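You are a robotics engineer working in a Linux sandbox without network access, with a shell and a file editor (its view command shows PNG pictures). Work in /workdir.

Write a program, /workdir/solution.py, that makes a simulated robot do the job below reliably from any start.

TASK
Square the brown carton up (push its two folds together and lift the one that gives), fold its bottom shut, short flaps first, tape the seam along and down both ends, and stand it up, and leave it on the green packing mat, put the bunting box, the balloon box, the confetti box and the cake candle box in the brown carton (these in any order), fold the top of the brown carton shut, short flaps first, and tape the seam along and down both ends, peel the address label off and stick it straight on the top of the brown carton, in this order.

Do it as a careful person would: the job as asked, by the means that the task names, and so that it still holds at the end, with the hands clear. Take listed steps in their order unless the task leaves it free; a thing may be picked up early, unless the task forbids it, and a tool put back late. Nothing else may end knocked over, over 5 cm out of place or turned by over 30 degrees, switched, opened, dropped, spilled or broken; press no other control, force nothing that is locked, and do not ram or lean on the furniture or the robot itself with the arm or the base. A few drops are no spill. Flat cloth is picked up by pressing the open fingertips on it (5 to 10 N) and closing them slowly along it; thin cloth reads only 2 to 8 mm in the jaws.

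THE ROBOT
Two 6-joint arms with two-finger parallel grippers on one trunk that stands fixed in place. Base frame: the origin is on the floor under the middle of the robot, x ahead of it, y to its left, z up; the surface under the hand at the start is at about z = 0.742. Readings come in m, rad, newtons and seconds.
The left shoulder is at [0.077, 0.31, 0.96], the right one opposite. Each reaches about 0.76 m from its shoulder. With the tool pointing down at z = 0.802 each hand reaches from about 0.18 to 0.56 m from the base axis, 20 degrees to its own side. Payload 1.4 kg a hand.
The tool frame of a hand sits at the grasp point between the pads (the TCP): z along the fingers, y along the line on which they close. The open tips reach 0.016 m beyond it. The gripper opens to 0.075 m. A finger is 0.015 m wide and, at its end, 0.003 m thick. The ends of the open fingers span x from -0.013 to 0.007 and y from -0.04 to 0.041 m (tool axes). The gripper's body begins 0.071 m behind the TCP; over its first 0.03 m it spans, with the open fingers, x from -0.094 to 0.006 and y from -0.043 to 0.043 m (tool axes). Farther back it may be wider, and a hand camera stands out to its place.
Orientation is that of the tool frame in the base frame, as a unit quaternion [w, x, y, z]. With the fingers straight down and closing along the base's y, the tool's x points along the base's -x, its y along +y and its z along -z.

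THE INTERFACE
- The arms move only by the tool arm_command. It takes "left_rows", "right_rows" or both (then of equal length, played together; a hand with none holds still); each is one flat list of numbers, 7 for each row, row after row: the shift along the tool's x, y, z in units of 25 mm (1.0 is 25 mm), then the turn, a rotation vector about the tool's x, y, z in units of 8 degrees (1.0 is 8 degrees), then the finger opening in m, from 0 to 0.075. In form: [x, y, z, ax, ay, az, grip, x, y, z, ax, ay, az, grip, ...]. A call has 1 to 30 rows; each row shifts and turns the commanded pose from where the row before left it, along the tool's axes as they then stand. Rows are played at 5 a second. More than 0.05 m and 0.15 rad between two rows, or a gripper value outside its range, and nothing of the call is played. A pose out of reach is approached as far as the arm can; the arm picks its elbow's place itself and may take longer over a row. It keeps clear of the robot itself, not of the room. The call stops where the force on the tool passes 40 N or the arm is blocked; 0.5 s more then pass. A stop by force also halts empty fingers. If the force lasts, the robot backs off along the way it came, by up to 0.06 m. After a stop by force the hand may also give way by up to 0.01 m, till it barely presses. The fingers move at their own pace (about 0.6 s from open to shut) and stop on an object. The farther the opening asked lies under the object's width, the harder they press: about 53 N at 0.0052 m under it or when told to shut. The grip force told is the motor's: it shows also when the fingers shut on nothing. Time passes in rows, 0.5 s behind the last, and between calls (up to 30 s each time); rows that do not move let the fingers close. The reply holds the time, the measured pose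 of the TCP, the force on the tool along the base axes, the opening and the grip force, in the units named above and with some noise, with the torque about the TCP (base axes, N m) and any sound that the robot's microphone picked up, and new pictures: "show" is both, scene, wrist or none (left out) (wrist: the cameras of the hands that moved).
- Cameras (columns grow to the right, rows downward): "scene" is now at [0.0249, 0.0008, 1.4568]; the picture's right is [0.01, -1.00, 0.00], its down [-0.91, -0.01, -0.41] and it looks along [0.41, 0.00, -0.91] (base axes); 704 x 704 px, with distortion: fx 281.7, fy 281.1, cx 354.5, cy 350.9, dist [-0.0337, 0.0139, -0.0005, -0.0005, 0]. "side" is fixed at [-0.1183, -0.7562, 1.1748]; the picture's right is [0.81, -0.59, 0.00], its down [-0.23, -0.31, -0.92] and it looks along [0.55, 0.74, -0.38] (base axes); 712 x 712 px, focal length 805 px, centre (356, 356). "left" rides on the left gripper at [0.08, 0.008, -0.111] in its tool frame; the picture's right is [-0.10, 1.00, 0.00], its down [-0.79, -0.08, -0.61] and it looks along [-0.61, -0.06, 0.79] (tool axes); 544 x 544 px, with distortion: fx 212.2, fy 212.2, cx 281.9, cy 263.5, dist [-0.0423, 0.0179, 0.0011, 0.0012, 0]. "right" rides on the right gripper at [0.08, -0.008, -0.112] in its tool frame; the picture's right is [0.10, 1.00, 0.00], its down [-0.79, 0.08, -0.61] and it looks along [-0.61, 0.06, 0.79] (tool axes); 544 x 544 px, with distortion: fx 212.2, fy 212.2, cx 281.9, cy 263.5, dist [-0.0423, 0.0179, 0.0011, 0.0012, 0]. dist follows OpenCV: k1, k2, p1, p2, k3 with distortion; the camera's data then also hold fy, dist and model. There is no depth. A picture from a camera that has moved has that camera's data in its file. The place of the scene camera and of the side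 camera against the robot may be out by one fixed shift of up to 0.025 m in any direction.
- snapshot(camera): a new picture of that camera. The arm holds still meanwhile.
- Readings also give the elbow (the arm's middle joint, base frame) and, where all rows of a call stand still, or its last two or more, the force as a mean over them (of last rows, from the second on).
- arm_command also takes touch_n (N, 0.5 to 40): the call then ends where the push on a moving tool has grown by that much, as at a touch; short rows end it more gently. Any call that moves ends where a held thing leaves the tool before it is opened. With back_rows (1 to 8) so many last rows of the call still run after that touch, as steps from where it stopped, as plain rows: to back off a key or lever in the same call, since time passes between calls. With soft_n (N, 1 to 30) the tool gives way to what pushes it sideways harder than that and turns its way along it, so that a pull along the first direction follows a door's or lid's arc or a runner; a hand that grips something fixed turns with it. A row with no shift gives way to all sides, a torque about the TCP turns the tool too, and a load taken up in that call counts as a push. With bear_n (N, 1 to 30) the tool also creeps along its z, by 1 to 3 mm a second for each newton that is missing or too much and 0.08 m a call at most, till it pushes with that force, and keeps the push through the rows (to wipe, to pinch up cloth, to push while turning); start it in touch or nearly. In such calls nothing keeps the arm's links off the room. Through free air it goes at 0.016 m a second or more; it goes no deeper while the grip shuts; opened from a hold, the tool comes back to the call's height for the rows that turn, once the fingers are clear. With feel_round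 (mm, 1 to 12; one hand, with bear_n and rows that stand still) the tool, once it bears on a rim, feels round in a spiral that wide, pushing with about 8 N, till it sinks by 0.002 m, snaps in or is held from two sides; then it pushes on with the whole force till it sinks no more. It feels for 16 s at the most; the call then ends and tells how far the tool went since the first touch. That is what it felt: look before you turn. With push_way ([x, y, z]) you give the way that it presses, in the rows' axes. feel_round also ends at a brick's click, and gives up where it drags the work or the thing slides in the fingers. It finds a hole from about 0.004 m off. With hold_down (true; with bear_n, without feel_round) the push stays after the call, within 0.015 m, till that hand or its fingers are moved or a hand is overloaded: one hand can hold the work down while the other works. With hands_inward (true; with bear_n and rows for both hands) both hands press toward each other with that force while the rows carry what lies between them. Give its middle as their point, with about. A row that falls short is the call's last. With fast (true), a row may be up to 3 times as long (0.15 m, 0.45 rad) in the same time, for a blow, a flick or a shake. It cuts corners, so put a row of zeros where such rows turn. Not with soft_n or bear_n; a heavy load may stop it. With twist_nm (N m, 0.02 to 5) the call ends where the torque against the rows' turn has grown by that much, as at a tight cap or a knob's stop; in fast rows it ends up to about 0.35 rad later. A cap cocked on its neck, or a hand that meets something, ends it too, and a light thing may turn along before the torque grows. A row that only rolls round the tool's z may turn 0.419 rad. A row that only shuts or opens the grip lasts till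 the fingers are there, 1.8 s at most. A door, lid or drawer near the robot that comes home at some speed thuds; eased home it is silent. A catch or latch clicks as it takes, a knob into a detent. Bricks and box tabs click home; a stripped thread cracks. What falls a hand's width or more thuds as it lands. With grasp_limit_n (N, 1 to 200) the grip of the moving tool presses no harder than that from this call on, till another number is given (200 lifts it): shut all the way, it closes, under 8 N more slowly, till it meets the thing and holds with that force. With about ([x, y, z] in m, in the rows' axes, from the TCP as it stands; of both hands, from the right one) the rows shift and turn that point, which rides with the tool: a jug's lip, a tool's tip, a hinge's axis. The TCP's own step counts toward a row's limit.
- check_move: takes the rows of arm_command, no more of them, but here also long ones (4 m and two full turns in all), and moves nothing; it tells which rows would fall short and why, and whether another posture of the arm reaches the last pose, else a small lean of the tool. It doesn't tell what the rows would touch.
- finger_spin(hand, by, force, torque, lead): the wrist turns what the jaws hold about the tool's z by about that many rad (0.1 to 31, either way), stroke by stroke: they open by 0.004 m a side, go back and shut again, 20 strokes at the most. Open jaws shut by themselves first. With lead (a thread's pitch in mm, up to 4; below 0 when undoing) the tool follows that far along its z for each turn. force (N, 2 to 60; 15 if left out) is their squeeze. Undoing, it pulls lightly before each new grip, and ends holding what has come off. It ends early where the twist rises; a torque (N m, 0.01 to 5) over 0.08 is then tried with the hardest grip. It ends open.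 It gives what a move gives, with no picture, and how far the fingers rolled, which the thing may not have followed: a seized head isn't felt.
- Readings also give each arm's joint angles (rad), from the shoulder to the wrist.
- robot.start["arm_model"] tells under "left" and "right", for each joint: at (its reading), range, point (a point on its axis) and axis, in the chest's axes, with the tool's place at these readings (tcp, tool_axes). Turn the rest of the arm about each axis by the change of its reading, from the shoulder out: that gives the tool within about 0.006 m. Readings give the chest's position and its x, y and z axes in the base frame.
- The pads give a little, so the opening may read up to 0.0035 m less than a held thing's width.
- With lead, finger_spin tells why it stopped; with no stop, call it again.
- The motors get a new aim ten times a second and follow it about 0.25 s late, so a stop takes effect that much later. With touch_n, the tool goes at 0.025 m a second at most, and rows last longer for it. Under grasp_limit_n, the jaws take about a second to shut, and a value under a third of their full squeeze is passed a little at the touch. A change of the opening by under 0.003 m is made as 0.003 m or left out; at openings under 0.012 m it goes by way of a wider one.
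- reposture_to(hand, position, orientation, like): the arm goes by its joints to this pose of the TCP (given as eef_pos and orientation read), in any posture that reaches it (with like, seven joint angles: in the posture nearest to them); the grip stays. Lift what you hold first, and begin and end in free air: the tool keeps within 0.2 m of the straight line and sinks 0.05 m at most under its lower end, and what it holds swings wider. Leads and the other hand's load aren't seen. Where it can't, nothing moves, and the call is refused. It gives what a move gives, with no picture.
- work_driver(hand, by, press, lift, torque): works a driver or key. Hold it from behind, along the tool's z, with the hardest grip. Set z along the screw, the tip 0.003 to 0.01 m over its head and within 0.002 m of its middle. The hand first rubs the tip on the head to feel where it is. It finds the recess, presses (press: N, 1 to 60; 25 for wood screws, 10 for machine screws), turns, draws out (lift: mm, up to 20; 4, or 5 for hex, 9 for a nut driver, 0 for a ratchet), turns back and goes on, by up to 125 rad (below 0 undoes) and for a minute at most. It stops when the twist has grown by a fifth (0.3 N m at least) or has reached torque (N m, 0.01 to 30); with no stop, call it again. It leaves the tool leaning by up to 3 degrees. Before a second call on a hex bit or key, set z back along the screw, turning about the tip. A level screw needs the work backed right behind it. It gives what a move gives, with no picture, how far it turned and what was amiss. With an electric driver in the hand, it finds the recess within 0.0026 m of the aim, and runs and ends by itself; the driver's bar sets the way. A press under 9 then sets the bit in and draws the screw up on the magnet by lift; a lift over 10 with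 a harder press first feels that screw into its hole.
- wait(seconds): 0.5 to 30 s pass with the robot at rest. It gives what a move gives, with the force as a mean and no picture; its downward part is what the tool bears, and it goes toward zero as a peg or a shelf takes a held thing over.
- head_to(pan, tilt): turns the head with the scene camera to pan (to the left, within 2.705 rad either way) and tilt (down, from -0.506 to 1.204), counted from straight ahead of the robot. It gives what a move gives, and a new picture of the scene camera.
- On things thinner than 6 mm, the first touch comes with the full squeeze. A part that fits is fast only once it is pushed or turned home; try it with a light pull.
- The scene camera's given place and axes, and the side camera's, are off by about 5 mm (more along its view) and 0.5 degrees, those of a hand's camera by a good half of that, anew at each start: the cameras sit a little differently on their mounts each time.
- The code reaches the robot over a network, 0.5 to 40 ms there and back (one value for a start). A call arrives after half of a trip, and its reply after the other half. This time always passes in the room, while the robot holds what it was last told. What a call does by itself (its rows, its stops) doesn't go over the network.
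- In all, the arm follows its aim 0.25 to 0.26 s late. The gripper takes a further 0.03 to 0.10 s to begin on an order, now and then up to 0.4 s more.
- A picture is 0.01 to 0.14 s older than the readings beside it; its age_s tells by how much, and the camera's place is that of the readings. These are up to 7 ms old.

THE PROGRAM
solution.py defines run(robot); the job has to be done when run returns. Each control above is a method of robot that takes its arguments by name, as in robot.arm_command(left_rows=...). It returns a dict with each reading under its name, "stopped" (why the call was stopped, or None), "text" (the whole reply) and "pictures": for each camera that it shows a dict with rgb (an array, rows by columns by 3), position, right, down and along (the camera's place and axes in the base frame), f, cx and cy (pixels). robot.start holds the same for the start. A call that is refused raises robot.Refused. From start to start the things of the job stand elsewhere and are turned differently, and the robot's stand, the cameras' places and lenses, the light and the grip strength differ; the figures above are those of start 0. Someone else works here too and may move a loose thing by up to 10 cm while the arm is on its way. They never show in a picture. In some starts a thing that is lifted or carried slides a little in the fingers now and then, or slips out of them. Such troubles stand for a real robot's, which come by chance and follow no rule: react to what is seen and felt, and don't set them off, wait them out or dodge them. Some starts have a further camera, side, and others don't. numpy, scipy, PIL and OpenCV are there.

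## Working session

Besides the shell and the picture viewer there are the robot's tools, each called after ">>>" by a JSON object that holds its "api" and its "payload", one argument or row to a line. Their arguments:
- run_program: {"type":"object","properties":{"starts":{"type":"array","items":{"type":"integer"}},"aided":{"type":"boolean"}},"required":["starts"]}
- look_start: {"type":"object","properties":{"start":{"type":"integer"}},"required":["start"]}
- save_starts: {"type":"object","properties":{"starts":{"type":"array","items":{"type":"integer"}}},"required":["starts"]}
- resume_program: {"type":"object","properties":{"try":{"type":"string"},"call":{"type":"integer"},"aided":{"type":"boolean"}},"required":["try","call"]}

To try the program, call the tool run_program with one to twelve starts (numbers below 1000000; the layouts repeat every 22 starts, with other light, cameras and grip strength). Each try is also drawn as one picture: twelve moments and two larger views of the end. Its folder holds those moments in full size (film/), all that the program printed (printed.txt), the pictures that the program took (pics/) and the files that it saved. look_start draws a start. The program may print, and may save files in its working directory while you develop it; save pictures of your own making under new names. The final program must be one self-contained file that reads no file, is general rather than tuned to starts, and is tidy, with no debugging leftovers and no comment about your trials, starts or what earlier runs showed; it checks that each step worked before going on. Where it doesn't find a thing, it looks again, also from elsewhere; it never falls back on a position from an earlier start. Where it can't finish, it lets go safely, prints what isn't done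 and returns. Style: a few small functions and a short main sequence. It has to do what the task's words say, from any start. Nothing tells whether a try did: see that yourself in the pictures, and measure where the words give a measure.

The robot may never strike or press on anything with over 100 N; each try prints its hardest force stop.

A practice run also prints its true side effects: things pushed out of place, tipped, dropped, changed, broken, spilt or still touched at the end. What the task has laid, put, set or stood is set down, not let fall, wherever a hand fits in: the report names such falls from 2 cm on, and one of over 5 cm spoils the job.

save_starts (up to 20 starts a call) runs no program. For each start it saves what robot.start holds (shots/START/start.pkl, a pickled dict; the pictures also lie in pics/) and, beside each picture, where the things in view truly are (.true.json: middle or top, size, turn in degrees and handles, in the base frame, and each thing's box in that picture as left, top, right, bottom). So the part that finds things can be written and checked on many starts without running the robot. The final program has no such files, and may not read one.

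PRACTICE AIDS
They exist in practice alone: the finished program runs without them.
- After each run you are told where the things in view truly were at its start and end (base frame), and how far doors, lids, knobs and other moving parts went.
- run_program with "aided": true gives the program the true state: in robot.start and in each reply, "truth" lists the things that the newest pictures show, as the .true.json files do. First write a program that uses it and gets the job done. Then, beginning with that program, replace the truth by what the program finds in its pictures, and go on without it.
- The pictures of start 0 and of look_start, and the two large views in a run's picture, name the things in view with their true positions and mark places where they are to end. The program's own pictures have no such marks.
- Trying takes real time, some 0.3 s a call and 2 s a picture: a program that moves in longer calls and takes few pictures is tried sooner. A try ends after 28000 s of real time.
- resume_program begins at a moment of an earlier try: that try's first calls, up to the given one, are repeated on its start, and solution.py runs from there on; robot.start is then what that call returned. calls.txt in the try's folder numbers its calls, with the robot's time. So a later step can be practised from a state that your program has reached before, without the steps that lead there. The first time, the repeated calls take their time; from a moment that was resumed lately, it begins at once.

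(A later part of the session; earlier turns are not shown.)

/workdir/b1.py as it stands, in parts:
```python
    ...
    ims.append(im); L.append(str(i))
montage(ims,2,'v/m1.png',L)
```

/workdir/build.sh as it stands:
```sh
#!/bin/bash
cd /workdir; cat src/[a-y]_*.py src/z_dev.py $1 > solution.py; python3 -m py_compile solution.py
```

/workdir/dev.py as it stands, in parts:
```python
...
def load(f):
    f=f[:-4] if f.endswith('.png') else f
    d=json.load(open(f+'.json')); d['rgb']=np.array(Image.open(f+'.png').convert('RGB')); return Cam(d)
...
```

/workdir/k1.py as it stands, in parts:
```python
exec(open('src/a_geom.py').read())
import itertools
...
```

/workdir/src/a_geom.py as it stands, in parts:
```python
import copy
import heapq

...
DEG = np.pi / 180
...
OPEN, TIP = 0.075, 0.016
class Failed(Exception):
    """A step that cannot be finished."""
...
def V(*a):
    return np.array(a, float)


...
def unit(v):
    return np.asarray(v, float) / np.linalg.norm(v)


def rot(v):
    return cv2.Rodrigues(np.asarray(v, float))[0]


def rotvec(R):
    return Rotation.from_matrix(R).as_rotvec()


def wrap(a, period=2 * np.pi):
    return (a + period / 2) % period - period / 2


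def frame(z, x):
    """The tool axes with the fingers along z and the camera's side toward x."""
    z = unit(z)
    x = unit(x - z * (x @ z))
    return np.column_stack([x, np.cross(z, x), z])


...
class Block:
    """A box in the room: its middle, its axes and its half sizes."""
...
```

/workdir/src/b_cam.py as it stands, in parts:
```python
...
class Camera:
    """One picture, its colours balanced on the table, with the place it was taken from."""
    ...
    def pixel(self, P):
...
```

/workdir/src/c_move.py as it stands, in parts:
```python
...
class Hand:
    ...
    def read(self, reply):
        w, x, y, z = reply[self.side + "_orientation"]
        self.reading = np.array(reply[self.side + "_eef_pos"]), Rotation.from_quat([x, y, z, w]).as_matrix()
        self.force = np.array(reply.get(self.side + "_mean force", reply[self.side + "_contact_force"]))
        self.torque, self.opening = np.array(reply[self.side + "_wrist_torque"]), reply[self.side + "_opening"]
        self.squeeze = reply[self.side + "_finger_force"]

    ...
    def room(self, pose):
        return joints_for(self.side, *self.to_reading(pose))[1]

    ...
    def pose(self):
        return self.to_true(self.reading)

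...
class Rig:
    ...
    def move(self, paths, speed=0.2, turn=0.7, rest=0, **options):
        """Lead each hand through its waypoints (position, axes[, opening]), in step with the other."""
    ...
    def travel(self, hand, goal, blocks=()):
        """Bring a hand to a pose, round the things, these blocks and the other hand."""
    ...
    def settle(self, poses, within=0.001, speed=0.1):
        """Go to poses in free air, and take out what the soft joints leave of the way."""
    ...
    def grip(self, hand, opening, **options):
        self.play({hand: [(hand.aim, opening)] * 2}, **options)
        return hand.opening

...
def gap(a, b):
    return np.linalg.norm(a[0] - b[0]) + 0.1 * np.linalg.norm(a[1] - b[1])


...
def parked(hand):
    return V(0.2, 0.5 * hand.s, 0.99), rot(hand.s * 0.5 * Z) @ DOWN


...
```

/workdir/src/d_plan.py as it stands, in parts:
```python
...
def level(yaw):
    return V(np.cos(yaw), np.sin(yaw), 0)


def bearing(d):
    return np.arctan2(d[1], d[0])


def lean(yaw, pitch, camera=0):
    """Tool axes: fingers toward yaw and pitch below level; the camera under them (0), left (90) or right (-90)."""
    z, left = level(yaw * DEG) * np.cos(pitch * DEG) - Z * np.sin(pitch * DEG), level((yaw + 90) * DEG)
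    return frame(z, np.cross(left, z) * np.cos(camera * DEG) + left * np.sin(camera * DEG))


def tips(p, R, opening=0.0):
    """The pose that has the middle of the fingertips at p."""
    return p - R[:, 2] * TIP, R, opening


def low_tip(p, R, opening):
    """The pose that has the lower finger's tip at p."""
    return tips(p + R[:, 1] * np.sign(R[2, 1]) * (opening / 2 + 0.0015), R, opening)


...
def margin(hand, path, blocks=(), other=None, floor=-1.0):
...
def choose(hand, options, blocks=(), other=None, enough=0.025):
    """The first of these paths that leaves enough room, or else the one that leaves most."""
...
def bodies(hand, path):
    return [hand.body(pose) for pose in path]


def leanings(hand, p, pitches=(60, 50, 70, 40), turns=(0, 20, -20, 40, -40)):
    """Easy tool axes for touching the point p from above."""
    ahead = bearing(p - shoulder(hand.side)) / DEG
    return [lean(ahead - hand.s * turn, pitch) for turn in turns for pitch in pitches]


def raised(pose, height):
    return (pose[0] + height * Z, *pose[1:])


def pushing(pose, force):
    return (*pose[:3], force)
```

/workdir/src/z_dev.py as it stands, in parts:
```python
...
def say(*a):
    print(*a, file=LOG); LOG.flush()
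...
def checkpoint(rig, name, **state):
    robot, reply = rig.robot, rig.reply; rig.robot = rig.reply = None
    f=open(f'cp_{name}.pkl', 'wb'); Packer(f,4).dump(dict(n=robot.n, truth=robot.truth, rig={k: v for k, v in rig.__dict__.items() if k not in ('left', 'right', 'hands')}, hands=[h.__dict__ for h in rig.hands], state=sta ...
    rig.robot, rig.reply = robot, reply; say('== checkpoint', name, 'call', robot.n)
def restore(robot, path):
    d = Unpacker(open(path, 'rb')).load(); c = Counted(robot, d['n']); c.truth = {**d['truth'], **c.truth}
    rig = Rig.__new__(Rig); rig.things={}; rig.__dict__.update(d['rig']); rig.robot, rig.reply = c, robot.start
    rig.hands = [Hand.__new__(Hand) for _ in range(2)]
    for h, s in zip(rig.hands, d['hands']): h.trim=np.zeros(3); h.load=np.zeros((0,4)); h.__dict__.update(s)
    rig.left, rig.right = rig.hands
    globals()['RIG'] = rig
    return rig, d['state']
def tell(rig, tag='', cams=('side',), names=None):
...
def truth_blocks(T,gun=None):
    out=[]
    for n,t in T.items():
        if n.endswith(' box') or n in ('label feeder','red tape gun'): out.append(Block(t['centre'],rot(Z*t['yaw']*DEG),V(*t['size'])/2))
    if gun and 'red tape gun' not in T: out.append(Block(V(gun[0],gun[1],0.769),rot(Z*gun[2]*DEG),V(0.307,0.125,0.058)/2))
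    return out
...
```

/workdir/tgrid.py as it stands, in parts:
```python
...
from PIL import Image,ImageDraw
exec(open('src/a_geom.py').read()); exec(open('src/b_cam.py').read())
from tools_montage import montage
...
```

```bash
cd /workdir && python3 - <<'E'
import pickle,numpy as np,cv2
from PIL import Image
G={}; exec(open('src/a_geom.py').read()+open('src/b_cam.py').read(),G); globals().update(G)
tiles=[]
for s in (0,1,2,3,4,5,6,8,9,10):
    d=pickle.load(open(f'runs/025_start{s}/survey.pkl','rb')); cam=Camera(d['shots'][1])
    xs=np.arange(1.0,0.15,-0.004); ys=np.arange(0.8,-0.8,-0.004)
    P=np.stack([*np.meshgrid(xs,ys,indexing='ij'),np.full((len(xs),len(ys)),0.75)],-1)
    uv=cam.pixel(P).astype(np.float32); im=cv2.remap(cam.rgb,uv[...,0],uv[...,1],cv2.INTER_LINEAR); cv2.putText(im,str(s),(4,16),0,0.6,(255,0,0),2); tiles.append(im)
tiles+= [tiles[0]*0]*2
Image.fromarray(np.vstack([np.hstack(tiles[i:i+3]) for i in range(0,12,3)])).save('v/m1.png')
E
```

```text
(no output)
```

View /workdir/v/m1.png

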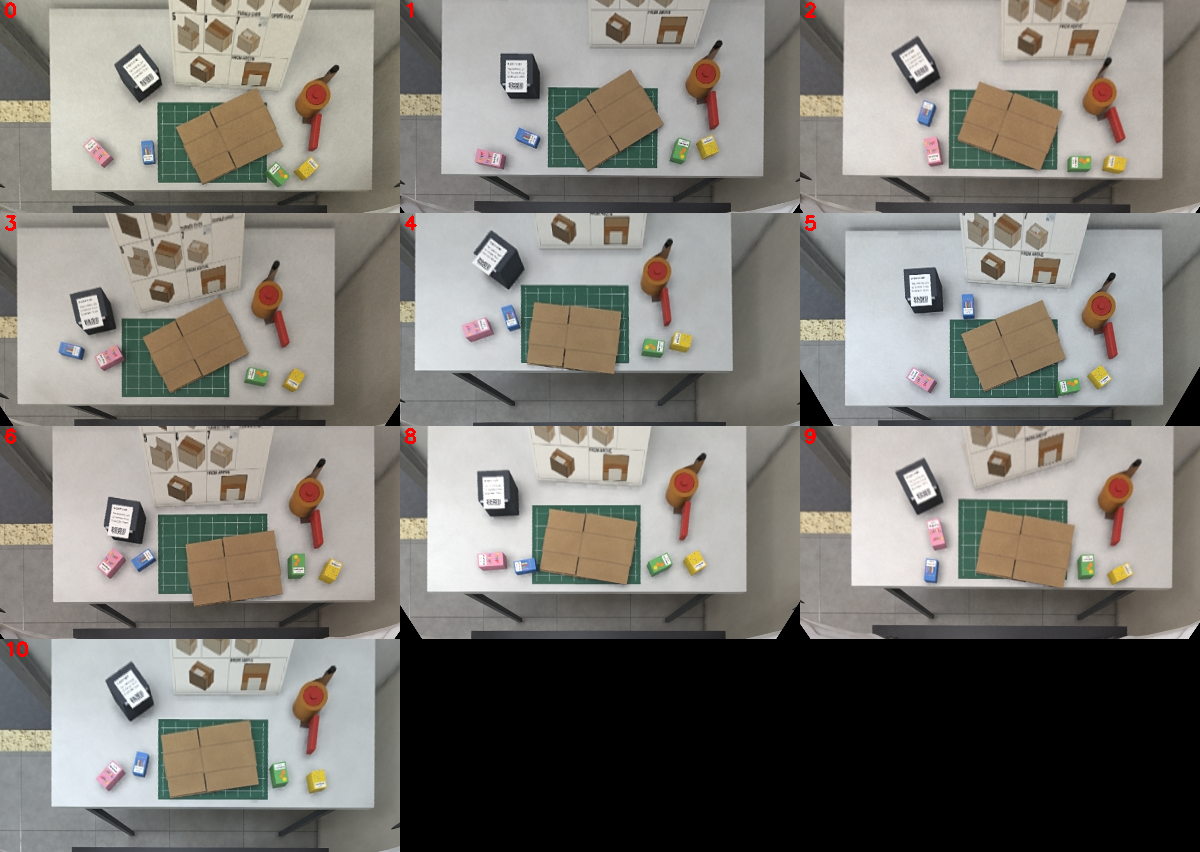

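```bash
cd /workdir && cat > src/e_carton.py <<'E'


# ---------------------------------------------------------------- the carton

LONG, WIDE, HIGH_, BOARD, FLAP = 0.21, 0.15, 0.101, 0.0035, 0.076
WALLS = ("front", "right", "back", "left")
BOTTOM, TOP = -1, 1


class Carton:
    """The carton: the middle of its front wall's inside, its axes (along, bottom to top, front to back) and its folds."""

    def __init__(self, p, R, skew=2 * DEG, flaps=None):
        self.p, self.R, self.skew = np.asarray(p, float), R, skew
        self.flaps = flaps or {(wall, end): 0.0 for wall in WALLS for end in (BOTTOM, TOP)}

    def but(self, **changes):
        other = copy.copy(self)
        other.flaps = dict(self.flaps)
        vars(other).update(changes)
        return other

    def spot(self, u, v, w):
        return self.p + self.R @ V(u, v, w)

    @property
    def middle(self):
        return self.spot(WIDE / 2 * np.cos(self.skew), 0, WIDE / 2 * np.sin(self.skew))

    def placed(self, middle, R):
        return self.but(p=middle - R @ self.R.T @ (self.middle - self.p), R=R)

    def wall(self, name):
        """The wall as a block: its x runs round the carton, its z points inward."""
        side, k = WIDE * V(np.cos(self.skew), 0, np.sin(self.skew)), WALLS.index(name)
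        corners = [-X * LONG / 2, X * LONG / 2, X * LONG / 2 + side, -X * LONG / 2 + side]
        a, b = corners[k], corners[(k + 1) % 4]
        along = unit(b - a)
        inward = np.cross(along, Y)
        return Block(self.spot(*((a + b) / 2 - inward * BOARD / 2)), self.R @ np.column_stack([along, Y, inward]),
                     V(np.linalg.norm(b - a) / 2, HIGH_ / 2 - BOARD * (k % 2), BOARD / 2))

    def on_flap(self, name, end, angle=None):
        """The middle of the flap's crease, the way to its free edge, and the way that it folds."""
        wall, angle = self.wall(name), self.flaps[name, end] if angle is None else angle
        out, inward = wall.R[:, 1] * end, wall.R[:, 2]
        return (wall.p + out * wall.half[1], out * np.cos(angle) + inward * np.sin(angle),
                inward * np.cos(angle) - out * np.sin(angle))

    def flap(self, name, end):
        crease, out, inward = self.on_flap(name, end)
        return Block(crease + out * FLAP / 2, np.column_stack([np.cross(out, inward), out, inward]),
                     V(self.wall(name).half[0] - 0.003, FLAP / 2, BOARD / 2))

    def blocks(self):
        return [self.wall(name) for name in WALLS] + [self.flap(*key) for key in self.flaps]
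E
cat > src/h_square.py <<'E'


# ---------------------------------------------------------------- squaring the carton up

LYING = np.column_stack([-Y, X, Z])


def raise_flap(rig, carton):
    """Slip a fingertip between the two layers and bend the upper flap up, to bare the lower one."""
    u, v, _ = carton.R.T
    yaw, things = bearing(v) / DEG, list(rig.things.values())
    hand = rig.right if yaw > -15 else rig.left
    holder = rig.other(hand)

    def lift(R):
        arc = [pushing(low_tip(carton.spot(0.085, -0.0365 - FLAP * np.cos(a), 0.0027 + FLAP * np.sin(a)), R, OPEN),
                       5 * (np.cos(a) * Z + np.sin(a) * v) * (a > 0)) for a in np.linspace(0, 60, 7) * DEG]
        return [low_tip(carton.spot(0.085, -0.139, 0.0027), R, OPEN)] + arc

    path = choose(hand, [lift(lean(yaw - hand.s * turn, pitch, 90 * hand.s)) for pitch in (38, 32)
                         for turn in (10, 0, 20, -10, 30, -20, 40, 50, 60)], things, enough=0.02)
    holds = [[tips(carton.spot(0.09 - holder.s * 0.055, -0.02, 0.01), R)]
             for R in leanings(holder, carton.middle, turns=(20, 40, 60, 0, 80), pitches=(60, 50, 45))]
    hold = choose(holder, [way * len(path) for way in holds], things, bodies(hand, path), enough=0.015)[0]
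    rig.travel(holder, raised(hold, 0.03), carton.blocks())
    rig.travel(hand, raised(path[0], 0.03), carton.blocks())
    rig.move({holder: [hold, pushing(hold, -16 * Z)], hand: [raised(path[0], 0.008)]}, speed=0.08)
    rig.settle({hand: path[0]}, within=0.0007)
    rig.move({hand: [path[1]]}, speed=0.03)
    rig.move({hand: path[2:]}, speed=0.07, rest=1)
    rig.move({hand: [(path[-1][0] - 0.04 * v + 0.02 * Z, *path[-1][1:3])], holder: [hold, raised(hold, 0.06)]}, speed=0.1)


def shift(rig, carton, goal):
    """Take the raised flap and draw the carton over the mat to lie like goal."""
    crease, out, inward = carton.on_flap("back", BOTTOM)
    turn, things = wrap(bearing(goal.R[:, 1]) - bearing(carton.R[:, 1])), list(rig.things.values())

    def ways(hand):
        for swing in (0, 20, -20, 40, -40, 60, -60):
            z = rot(inward * swing * DEG * hand.s) @ -out
            R = frame(z, np.cross(inward, z) * -hand.s)
            p = crease + out * 0.056 + carton.R[:, 0] * np.clip((carton.middle - crease) @ carton.R[:, 0], -0.05, 0.05)
            poses = [(carton.middle + (goal.middle - carton.middle) * t + rot(Z * turn * t) @ (p - carton.middle),
                      rot(Z * turn * t) @ R, 0.0) for t in np.linspace(0, 1, 5)]
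            yield [backed(poses[0], 0.05, 0.03), (p, R, 0.03), *poses, (*poses[-1][:2], 0.03), backed(poses[-1], 0.045, 0.03)]

    hand, path = choose_hand(rig, ways, things)
    park(rig, rig.other(hand), carton)
    rig.travel(hand, path[0], carton.blocks())
    rig.move({hand: path[1:2]}, speed=0.1)
    rig.grip(hand, 0.0, grasp_limit_n=30)
    say('   pinch', hand.opening)  # DEV
    rig.move({hand: [raised(pose, 0.012) for pose in path[2:-2]] + [path[-3]]}, speed=0.08, turn=0.4, rest=1)
    rig.grip(hand, 0.03)
    rig.move({hand: path[-1:]}, speed=0.1)


def fold_walls(rig, carton, angle):
    """Hold the lower layer down, push the free fold toward the other and lift it along its arc up to angle."""
    left, right = rig.hands
    (u, v, _), things = carton.R.T, list(rig.things.values())
    flat = carton.skew < 20 * DEG
    pins = [tips(carton.spot(0.074 if flat else -0.035, -0.098, 0.001), lean(bearing(v) / DEG - turn, 38, 90))
            for turn in ((15, 10, 20) if flat else (5, 15, 25))]
    before, pin = choose(left, [[backed(pin, 0.055), pin] for pin in pins], things, enough=0.015)

    def on_wall(a, R, off=0.0):
        along, out = u * np.cos(a) + Z * np.sin(a), u * np.sin(a) - Z * np.cos(a)
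        return tips(carton.spot(LONG / 2, 0, 0) + along * 0.135 + out * (0.006 + off), R)

    def arc(R):
        angles = np.linspace(max(carton.skew, 8 * DEG), angle, 12)
        start = [tips(carton.spot(0.275, 0, -0.0005), R), pushing(tips(carton.spot(0.249, 0, -0.0005), R), -4 * u)]
        if not flat:
            start = [raised(on_wall(carton.skew, R, 0.01), -0.0)] * 2
            start[0] = (start[0][0] + 0.04 * u, R, 0.0)
        return start + [pushing(on_wall(a, R), 3.5 * (Z * np.cos(a) - u * np.sin(a))) for a in angles]

    path = choose(right, [arc(rot(Z * turn * DEG) @ frame(-Z * np.sin(pitch * DEG) - u * np.cos(pitch * DEG), -v))
                          for pitch in ((50, 45) if flat else (35, 40)) for turn in (0, -20, -40)], things, bodies(left, [pin]))
    rig.travel(right, raised(path[0], 0.02), carton.blocks())
    rig.travel(left, before, carton.blocks())
    rig.move({left: [raised(pin, 0.005), pin, pushing(pin, -15 * Z + 3 * v)]}, speed=0.08)
    rig.settle({right: path[0]})
    rig.move({right: path[1:]}, speed=0.07, rest=1)
    tell(rig, 'folded')  # DEV
    back = np.linspace(angle, max(angle - 72 * DEG, 15 * DEG), 7)
    rig.move({right: [on_wall(a, path[0][1]) for a in back] + [(on_wall(back[-1], path[0][1])[0] + 0.05 * u, path[0][1])]}, speed=0.1)
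    rig.move({left: [pin, raised(pin, 0.005), before]}, speed=0.1)


def carry(rig, carton, goal, angle, force=9):
    """Squeeze the carton between the hands by its end walls, turn it about its length, and set it down like goal."""
    rest = rotvec(goal.R @ (rot(Y * angle) @ carton.R).T)
    steps = [carton.placed(V(*(carton.middle + (goal.middle - carton.middle) * t)[:2], rig.mat[2] + 0.165),
                           rot(rest * t) @ rot(Y * angle * t) @ carton.R) for t in np.linspace(0, 1, int(abs(angle) / 0.39) + 1)]
    steps, paths = [carton, *steps, goal], {}

    def squeezes(hand):
        name = "left" if hand.s * carton.R[1, 0] < 0 else "right"
        walls = [step.wall(name) for step in steps]
        for tilt, turn, side in product((30, 20, 40), range(0, 360, 15), (1, -1)):
            d = level(turn * DEG)
            R, at = frame(Z * np.cos(tilt * DEG) + d * np.sin(tilt * DEG), d * side), -Z * (BOARD / 2 + 0.005 * np.sin(tilt * DEG))
            way = [pushing(tips(wall.p + wall.R @ at, wall.R @ R, OPEN), wall.R[:, 2] * force + 0.5 * Z) for wall in walls]
            yield [tips(walls[0].p + walls[0].R @ (at - 0.03 * Z), way[0][1], OPEN), *way,
                   tips(walls[-1].p + walls[-1].R @ (at - 0.03 * Z), way[-1][1], OPEN)]

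    for hand in rig.hands:
        paths[hand] = choose(hand, squeezes(hand), list(rig.things.values()))
        rig.travel(hand, paths[hand][0], carton.blocks())
    rig.move({hand: [path[1][:3], path[1]] for hand, path in paths.items()}, speed=0.05, rest=1)
    tell(rig, 'squeezed')  # DEV
    rig.move({hand: path[2:-1] for hand, path in paths.items()}, speed=0.08, turn=0.4, rest=1)
    tell(rig, 'down')  # DEV
    rig.move({hand: [path[-2][:3], path[-1]] for hand, path in paths.items()}, speed=0.05)
E
cat >> src/d_plan.py <<'E'


def backed(pose, distance, opening=None):
    return pose[0] - pose[1][:, 2] * distance, pose[1], pose[2] if opening is None else opening


def choose_hand(rig, ways, blocks, enough=0.025):
    """The hand, and the path of those that ways offers for it, that leave most room."""
    offers = []
    for hand in rig.hands:
        with contextlib.suppress(Failed):
            path = choose(hand, ways(hand), blocks, enough=enough)
            offers.append((min(margin(hand, path, blocks), enough) - 0.01 * gap(hand.pose, path[0]), hand, path))
    if not offers:
        raise Failed("neither hand has room")
    return max(offers, key=lambda offer: offer[0])[1:]


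def park(rig, hand, carton):
    if gap(hand.pose, parked(hand)) > 0.03:
        rig.travel(hand, (*parked(hand), hand.grip), carton.blocks())
E
sed -i 's/^import copy$/import contextlib\nimport copy/; s/^import heapq$/import heapq\nfrom itertools import product/' src/a_geom.py
sed -i 's/\bHIGH_\b/TALL/g' src/e_carton.py
cat >> src/z_dev.py <<'E'
def true_carton(rig,guess=None,cams=('side','scene'),tag='see'):
    if DRY: return guess
    T=tell(rig,tag,cams); old=rig.robot.truth; c=guess.but() if guess else None
    if c is None:
        C,u,v=flat(old); c=Carton(C+BOARD*Z,np.column_stack([u,v,Z]))
    for n,t in T.items():
        w=n.split()
        if 'now' not in t: continue
        if w[3]=='wall': c.skew=(180-t['now'] if w[2]=='back' else t['now'])*DEG
        else: c.flaps[w[2],1 if w[3]=='top' else -1]=t['now']*DEG
    def res(x):
        k=c.but(p=c.p+x[:3],R=rot(x[3:])@c.R); out=[]
        for n,t in T.items():
            w=n.split()
            if n=='brown carton': out+=[*(k.wall('front').p-t['centre'])]
            elif 'now' in t: out+=[*((k.wall(w[2]) if w[3]=='wall' else k.flap(w[2],1 if w[3]=='top' else -1)).p-t['centre'])]
        return np.r_[out,x*1e-4]
    f=least_squares(res,np.zeros(6)); x=f.x
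    if abs(f.fun).max()>0.002: say('   true_carton misfit %.4f'%abs(f.fun).max())
    return c.but(p=c.p+x[:3],R=rot(x[3:])@c.R)
def flatten(c):
    "the same carton with its axes snapped to the level"
    k=np.argmax(abs(c.R[2])); n=c.R[:,k]*np.sign(c.R[2,k]); ax=np.cross(n,Z)
    return c.placed(c.middle,rot(ax)@c.R)
E
cat > e17.py <<'E'
def experiment(robot):
    rig,st=restore(robot,'/workdir/runs/006_start7/cp_cal.pkl'); L,R=rig.hands; T=rig.robot.truth
    rig.things=dict(enumerate(truth_blocks(T,(0.57,-0.35,14))))
    C,u,v=flat(T); c=Carton(C+BOARD*Z,np.column_stack([u,v,Z])); m=rig.mat
    raise_flap(rig,c); c.flaps['back',BOTTOM]=-32*DEG; c=flatten(true_carton(rig,c))
    goal=c.but(p=V(0.48,m[1]+0.075,c.p[2]),R=LYING); shift(rig,c,goal); c=flatten(true_carton(rig,goal))
    fold_walls(rig,c,88*DEG); c=flatten(true_carton(rig,c.but(skew=31*DEG)))
    goal=c.but(p=V(0.47,m[1]-0.03,c.p[2]),R=LYING); shift(rig,c,goal); c=flatten(true_carton(rig,goal))
    checkpoint(rig,'half',c=c)
    fold_walls(rig,c,147*DEG); c=flatten(true_carton(rig,c.but(skew=89*DEG)))
    checkpoint(rig,'square',c=c)
    goal=c.placed(V(0.47,m[1]-0.02,0.8685),np.column_stack([-Y,-Z,X]))
    carry(rig,c,goal,90*DEG); c=true_carton(rig,goal)
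    checkpoint(rig,'bottomup',c=c)
E
./build.sh e17.py && time ./dry.py 7 | tail -22
```

```text
   choose right 0.022 [ 0.78  -0.11  -0.616] [-0.139 -0.99  -0.   ]
   choose left 0.022 [-0.285 -0.647 -0.707] [ 0.285  0.647 -0.707]
   choose left 0.017 [ 0.784  0.37  -0.498] [-0.323  0.929  0.181]
   choose right 0.009 [ 0.808 -0.314 -0.498] [-0.257 -0.949  0.181]
   pinch 0.0
   choose left 0.010 [ 0.74  -0.27  -0.616] [0.342 0.94  0.   ]
   choose right 0.021 [ 0.     0.643 -0.766] [-1.  0.  0.]
   choose left 0.072 [ 0.848  0.    -0.53 ] [0. 1. 0.]
   choose right 0.072 [ 0.848  0.    -0.53 ] [ 0. -1.  0.]
   pinch 0.0
== checkpoint half call 54
   choose left 0.005 [ 0.714 -0.333 -0.616] [ 0.423  0.906 -0.   ]
   choose right 0.016 [ 0.     0.766 -0.643] [-1.  0.  0.]
== checkpoint square call 62
   choose left 0.014 [ 0.621 -0.763 -0.18 ] [-0.74  -0.646  0.187]
   choose right 0.014 [ 0.433  0.87  -0.235] [-0.75   0.492  0.442]
== checkpoint bottomup call 70

real	0m7.035s
user	0m6.725s
sys	0m0.139s
```

```bash
cd /workdir && ls && cat e17.py && wc -l src/*.py
```

```text
D7.pkl
__pycache__
a1.py
a2.py
b1.py
build.sh
dev.py
dry.py
e1.py
e10.py
e11.py
e12.py
e13.py
e14.py
e15.py
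e16.py
e17.py
e2.py
e3.py
e4.py
e5.py
e6.py
e7.py
e8.py
e9.py
g1.py
k1.py
k2.py
k3.py
k4.py
kin.py
last.sh
lay.py
lib0.py
mont.py
p1.py
pics
runs
shots
solution.py
src
start0
t1.py
tgrid.py
tools_montage.py
v
vis0.py
def experiment(robot):
    rig,st=restore(robot,'/workdir/runs/006_start7/cp_cal.pkl'); L,R=rig.hands; T=rig.robot.truth
    rig.things=dict(enumerate(truth_blocks(T,(0.57,-0.35,14))))
    C,u,v=flat(T); c=Carton(C+BOARD*Z,np.column_stack([u,v,Z])); m=rig.mat
    raise_flap(rig,c); c.flaps['back',BOTTOM]=-32*DEG; c=flatten(true_carton(rig,c))
    goal=c.but(p=V(0.48,m[1]+0.075,c.p[2]),R=LYING); shift(rig,c,goal); c=flatten(true_carton(rig,goal))
    fold_walls(rig,c,88*DEG); c=flatten(true_carton(rig,c.but(skew=31*DEG)))
    goal=c.but(p=V(0.47,m[1]-0.03,c.p[2]),R=LYING); shift(rig,c,goal); c=flatten(true_carton(rig,goal))
    checkpoint(rig,'half',c=c)
    fold_walls(rig,c,147*DEG); c=flatten(true_carton(rig,c.but(skew=89*DEG)))
    checkpoint(rig,'square',c=c)
    goal=c.placed(V(0.47,m[1]-0.02,0.8685),np.column_stack([-Y,-Z,X]))
    carry(rig,c,goal,90*DEG); c=true_carton(rig,goal)
    checkpoint(rig,'bottomup',c=c)
  151 src/a_geom.py
  125 src/b_cam.py
  213 src/c_move.py
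  130 src/d_plan.py
   56 src/e_carton.py
  117 src/h_square.py
  122 src/z_dev.py
  914 total
```

```bash
cd /workdir && cat src/a_geom.py src/b_cam.py
```

```text
import contextlib
import copy
import heapq
from itertools import product

import cv2
import numpy as np
from scipy.optimize import least_squares
from scipy.spatial.transform import Rotation

DEG = np.pi / 180
SIDE = {"left": 1, "right": -1}
OPEN, TIP = 0.075, 0.016


class Failed(Exception):
    """A step that cannot be finished."""


# ---------------------------------------------------------------- geometry

def V(*a):
    return np.array(a, float)


X, Y, Z = np.eye(3)
DOWN = np.diag([-1.0, 1.0, -1.0])


def unit(v):
    return np.asarray(v, float) / np.linalg.norm(v)


def rot(v):
    return cv2.Rodrigues(np.asarray(v, float))[0]


def rotvec(R):
    return Rotation.from_matrix(R).as_rotvec()


def wrap(a, period=2 * np.pi):
    return (a + period / 2) % period - period / 2


def frame(z, x):
    """The tool axes with the fingers along z and the camera's side toward x."""
    z = unit(z)
    x = unit(x - z * (x @ z))
    return np.column_stack([x, np.cross(z, x), z])


def between(a, b, t):
    return a[0] + (b[0] - a[0]) * t, a[1] @ rot(rotvec(a[1].T @ b[1]) * t)


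# ---------------------------------------------------------------- arm kinematics

LOW = V(-2.583, -1.536, 0.035, -1.536, 0.035, -2.059)
HIGH = V(2.583, 2.059, 3.054, 1.536, 3.107, 2.059)
UPPER, FORE = 0.264, np.hypot(0.245, 0.06)
GIVE = 1 / V(340, 380, 300, 13.8, 14.2, 10.8)
FLEX = V(0.001, 0.001, 0.001, 0.011, 0.007, 0.007)
CAMERA = V(0.08, 0, -0.111)


def shoulder(side):
    return V(0.06, 0.3 * SIDE[side], 0.96)


def joints_for(side, p, R):
    """The six joint angles for a tool pose, and the room left to the nearest limit."""
    w = p - 0.1662 * R[:, 2] - 0.044 * R[:, 0] - shoulder(side)
    yaw = np.arctan2(w[1], w[0])
    A = rot(-yaw * Z) @ R
    swing, pitch = np.arcsin(np.clip(A[1, 2], -1, 1)), np.arctan2(-A[2, 2], A[0, 2])
    B = rot(-swing * Z) @ rot(-pitch * Y) @ A
    r, z = np.hypot(w[0], w[1]) - 0.02 - 0.074 * np.cos(pitch), w[2] + 0.074 * np.sin(pitch)
    d = np.hypot(r, z)
    lift = np.arctan2(r, z) - np.arccos(np.clip((UPPER**2 + d * d - FORE**2) / (2 * UPPER * d), -1, 1))
    fore = np.arctan2(UPPER * np.cos(lift) - z, r - UPPER * np.sin(lift)) + np.arctan2(0.06, 0.245)
    q = V(yaw, lift, fore - lift + np.pi / 2, pitch - fore, swing + np.pi / 2, np.arctan2(B[2, 1], B[1, 1]))
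    return q, min((q - LOW).min(), (HIGH - q).min(), (0.511 - d) * 8)


def chain(side, q):
    """The tool's pose for six joint angles, with a point on each joint's axis and the axes."""
    links = [(Z, 0, 0.02 * X), (Y, 0, UPPER * Z), (Y, np.pi / 2, V(0.245, 0, 0.06)),
             (Y, 0, 0.074 * X), (Z, np.pi / 2, 0 * X), (X, 0, 0 * X)]
    p, R, points, axes = shoulder(side), np.eye(3), [], []
    for angle, (axis, zero, link) in zip(q, links):
        points.append(p)
        axes.append(R @ axis)
        R = R @ rot(axis * (angle - zero))
        p = p + R @ link
    R = R @ rot(Y * np.pi / 2)
    return p + R @ V(0.044, 0, 0.1662), R, np.array(points), np.array(axes)


def error_terms(side, p, R):
    """How joint offsets, sag, the arm's seat and the camera's seat each shift and turn the tool."""
    _, _, P, A = chain(side, joints_for(side, p, R)[0])
    J = np.vstack([np.cross(A, p - P).T, A.T])
    masses = [((P[1] + P[2]) / 2, 1.0, 1), ((P[2] + P[3]) / 2, 0.9, 2), (P[4], 0.5, 3), (P[4] + R[:, 2] * 0.06, 0.8, 5)]
    load = [sum(np.cross(c - P[i], -9.8 * m * Z) @ A[i] for c, m, k in masses if k >= i) for i in range(6)]
    seat, lens = np.eye(6), np.kron(np.eye(2), R)
    seat[:3, 3:] = np.cross(np.eye(3), p - P[0]).T
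    lens[:3, 3:] = np.cross(R.T, -R @ CAMERA).T
    return np.hstack([J, (J * load)[:, 1:5], seat, lens])


ERROR_MEAN = np.r_[np.zeros(6), 0.001, 0.0, 0.011, 0.007, np.zeros(12)]
ERROR_SPREAD = np.r_[0.015, 0.015, 0.02, 0.03, 0.03, 0.03, 0.001, 0.001, 0.004, 0.006,
                     0.012, 0.012, 0.004, 0.01, 0.01, 0.012, [0.002] * 3, [0.005] * 3]


# ---------------------------------------------------------------- the room that an arm takes

FINGER = np.array([(0, 0.002, 0.013, 0.004), (-0.004, 0.003, 0, 0.007), (0, 0.005, -0.02, 0.007), (-0.025, 0.005, -0.02, 0.007),
                   (-0.002, 0.008, -0.04, 0.009), (-0.045, 0.008, -0.04, 0.009), (-0.002, 0.015, -0.057, 0.009),
                   (-0.045, 0.015, -0.057, 0.009), (-0.087, 0.015, -0.057, 0.009)])
PALM = np.array([(x, y, -0.074, 0.013) for x in (-0.005, -0.045, -0.085) for y in (-0.031, 0, 0.031)]
                + [(-0.044, 0, z, 0.031) for z in (-0.1, -0.13, -0.165)]
                + [(0.015, 0, -0.122, 0.008), (0.045, 0, -0.122, 0.008), (0.087, 0, -0.12, 0.019)])


def balls(side, pose, opening=0.0):
    """Balls (x, y, z, radius) that fill the hand and the arm; the first two are the fingertips."""
    p, R = pose
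    fingers = np.stack([(FINGER + [0, opening / 2, 0, 0]) * [1, s, 1, 1] for s in (1, -1)], 1).reshape(-1, 4)
    hand = np.vstack([fingers, PALM])
    _, _, P, A = chain(side, joints_for(side, p, R)[0])
    arm = [(*(P[4] + A[4] * 0.06), 0.04), (*(P[4] + (P[3] - P[4]) * 0.6), 0.036), (*P[3], 0.04), (*P[2], 0.05)]
    bend = P[2] + np.cross(unit(P[3] - P[2]), A[2]) * 0.06
    arm += [(*(bend + (P[3] - bend) * t), 0.036) for t in (0.1, 0.3, 0.5, 0.7, 0.85)]
    return np.vstack([np.column_stack([p + hand[:, :3] @ R.T, hand[:, 3]]), arm])


class Block:
    """A box in the room: its middle, its axes and its half sizes."""

    def __init__(self, p, R, half):
        self.p, self.R, self.half = np.asarray(p, float), R, np.asarray(half, float)

    def clearance(self, balls):
        d = abs((balls[:, :3] - self.p) @ self.R) - self.half
        return (np.linalg.norm(np.maximum(d, 0), axis=1) + np.minimum(d.max(1), 0) - balls[:, 3]).min()


PLINTH = Block(V(0.04, 0, 0.816), np.eye(3), V(0.12, 0.45, 0.05))
TABLE = Block(V(0.6, 0, 0.64), np.eye(3), V(0.5, 1, 0.1))


# ---------------------------------------------------------------- cameras

class Camera:
    """One picture, its colours balanced on the table, with the place it was taken from."""

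    def __init__(self, shot):
        self.rgb = shot["rgb"]
        self.p = np.array(shot["position"], float)
        self.R = Rotation.from_matrix(np.column_stack([shot["right"], shot["down"], shot["along"]])).as_matrix()
        self.f, self.c = V(shot["f"], shot.get("fy", shot["f"])), V(shot["cx"], shot["cy"])
        self.k = np.array(shot.get("dist", [0] * 5), float)
        some = self.rgb[::4, ::4].reshape(-1, 3).astype(np.float32)
        grey = some[(np.ptp(some, axis=1) < 0.33 * some.mean(1)) & (some.max(1) < 250)]
        white = np.median(grey[grey.mean(1) >= np.percentile(grey.mean(1), 70)], 0)
        self.image = self.rgb.astype(np.float32) / white

    def pixel(self, P):
        Q = (np.asarray(P, float) - self.p) @ self.R
        depth = np.maximum(Q[..., 2], 1e-3)
        x, y = np.clip(Q[..., 0] / depth, -3, 3), np.clip(Q[..., 1] / depth, -3, 3)
        k, r = self.k, x * x + y * y
        g = 1 + r * (k[0] + r * (k[1] + r * k[4]))
        return np.stack([x * g + 2 * k[2] * x * y + k[3] * (r + 2 * x * x),
                         y * g + k[2] * (r + 2 * y * y) + 2 * k[3] * x * y], -1) * self.f + self.c

    def ray(self, uv):
        uv = np.asarray(uv, float)
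        K = np.array([[self.f[0], 0, self.c[0]], [0, self.f[1], self.c[1]], [0, 0, 1]])
        xy = cv2.undistortPoints(uv.reshape(-1, 1, 2), K, self.k).reshape(uv.shape)
        return np.concatenate([xy, np.ones(xy.shape[:-1] + (1,))], -1) @ self.R.T

    def on_level(self, uv, z):
        d = self.ray(uv)
        return self.p + d * ((z - self.p[2]) / d[..., 2:])

    def moved(self, x, pivot):
        cam, R = copy.copy(self), rot(x[3:6])
        cam.R, cam.p = R @ self.R, pivot + R @ (self.p - pivot) + x[:3]
        return cam


def sample(image, uv):
    """The image's values at these pixels; nan outside it."""
    flat = uv.reshape(len(uv), -1, 2).astype(np.float32)
    out = cv2.remap(image, flat[..., 0], flat[..., 1], cv2.INTER_LINEAR, borderValue=(np.nan,) * 4)
    return out.reshape(uv.shape[:-1] + image.shape[2:])


# ---------------------------------------------------------------- the mat as a measuring grid

MAT = V(0.16, 0.22)


def mat_green(image):
    r, g, b = np.moveaxis(cv2.blur(image, (3, 3)), -1, 0)
    return (g > 1.2 * r) & (g > 0.98 * b) & (b > 0.92 * r) & (g > 0.14) & (g < 0.75)


def mat_marks(step=0.0125):
    """Points on the mat's printed lines and on its rim, their normals, and which are on the rim."""
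    xs, ys = np.arange(-0.1375, 0.14, step), np.arange(-0.1875, 0.19, step)
    marks = [(x, y, 0, 1, 0) for y in np.arange(-4, 5) * 0.05 for x in xs if abs(x % 0.05 - 0.025) > 0.006]
    marks += [(x, y, 1, 0, 0) for x in np.arange(-2.5, 3) * 0.05 for y in ys if abs(wrap(y, 0.05)) > 0.006]
    for s in (1, -1):
        marks += [(x, s * MAT[1], 0, s, 1) for x in np.arange(-0.15, 0.151, step)]
        marks += [(s * MAT[0], y, s, 0, 1) for y in np.arange(-0.2125, 0.213, step)]
    m = np.array(marks)
    return m[:, :2] @ [X, Y], m[:, 2:4] @ [X, Y], m[:, 4] > 0


def rough_mat_fit(cam, mat, pivot, green, spread):
    """The shift and turn of the camera that bring green inside the mat's rim and white outside it."""
    white = cv2.erode((cam.image.min(2) > 0.7).astype(np.uint8), np.ones((7, 7)))

    def rays(mask):
        d = cam.ray(np.argwhere(mask[::5, ::5] > 0)[:, ::-1] * 5.0) if mask[::5, ::5].any() else np.zeros((0, 3))
        d = d[d[:, 2] < -0.3]
        P = cam.p + d * ((mat[2] - cam.p[2]) / d[:, 2:]) - mat
        return d[(abs(P[:, :2]) < MAT + 0.08).all(1)]

    inside, outside = rays(cv2.erode(green, np.ones((3, 3)))), rays(white)
    d, sign = np.vstack([inside, outside]), np.r_[np.ones(len(inside)), -np.ones(len(outside))]

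    def misfit(x):
        p, e = cam.moved(x, pivot).p, d @ rot(x[3:]).T
        P = p + e * ((mat[2] - p[2]) / e[:, 2:]) - mat
        return np.r_[np.maximum(0, sign * (abs(P[:, :2]) - MAT).max(1) + 0.003) / 0.008, 2 * x / spread]

    return least_squares(misfit, np.zeros(6), loss="cauchy", x_scale=spread, max_nfev=25).x


def fit_to_mat(cam, mat, pivot, spread, rough=False):
    """The shift and turn about pivot that put the camera where the mat's lines say, with its covariance."""
    marks, normals, rim = mat_marks()
    green, light = mat_green(cam.image).astype(np.float32), np.ascontiguousarray(cam.image[..., 0])
    x = rough_mat_fit(cam, mat, pivot, green, spread) if rough else np.zeros(6)
    for reach in (0.018, 0.012, 0.007, 0.005):
        now, t, k = cam.moved(x, pivot), np.arange(-reach - 0.006, reach + 0.00601, 0.0005), 12
        uv = now.pixel(mat + marks[:, None] + normals[:, None] * t[:, None])
        lum, on = cv2.blur(sample(light, uv), (3, 1)), sample(green, uv) > 0.5
        before, after = lum[:, :-2 * k], lum[:, 2 * k:]
        line = (lum[:, k:-k] - np.maximum(before, after)) * (on[:, :-2 * k] & on[:, 2 * k:])
        edge = (lum[:, k + 2:2 - k] - lum[:, k - 2:-k - 2]) * (on[:, :-2 * k] & (after > 0.6)) * 1.5
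        score = cv2.blur(np.nan_to_num(np.where(rim[:, None], edge, line)), (3, 1))
        best = score.argmax(1)
        i = np.flatnonzero((score.max(1) > 0.06) & (best > 0) & (best < score.shape[1] - 1)
                           & ((mat + marks - now.p) @ now.R[:, 2] > 0.04))
        if len(i) < 30:
            return None
        a, b, c = (score[i, best[i] + n] for n in (-1, 0, 1))
        found = t[best[i] + k] + 0.00025 * (a - c) / np.minimum(a - 2 * b + c, -1e-6)
        d = (mat + marks[i] + normals[i] * found[:, None] - now.p) @ now.R
        weight = np.minimum(np.linalg.norm(uv[i, -1] - uv[i, 0], axis=1) / np.ptp(t), 1200) / (100 * reach)

        def misfit(x):
            there = cam.moved(x, pivot)
            e = d @ there.R.T
            P = there.p + e * ((mat[2] - there.p[2]) / e[:, 2:]) - mat
            return np.r_[((P - marks[i]) * normals[i]).sum(1) * weight, x / spread]

        fit = least_squares(misfit, x, loss="cauchy", x_scale=spread)
        x = fit.x
    return (x, np.linalg.inv(fit.jac.T @ fit.jac)) if np.median(abs(fit.fun[:-6])) < 0.8 else None
```

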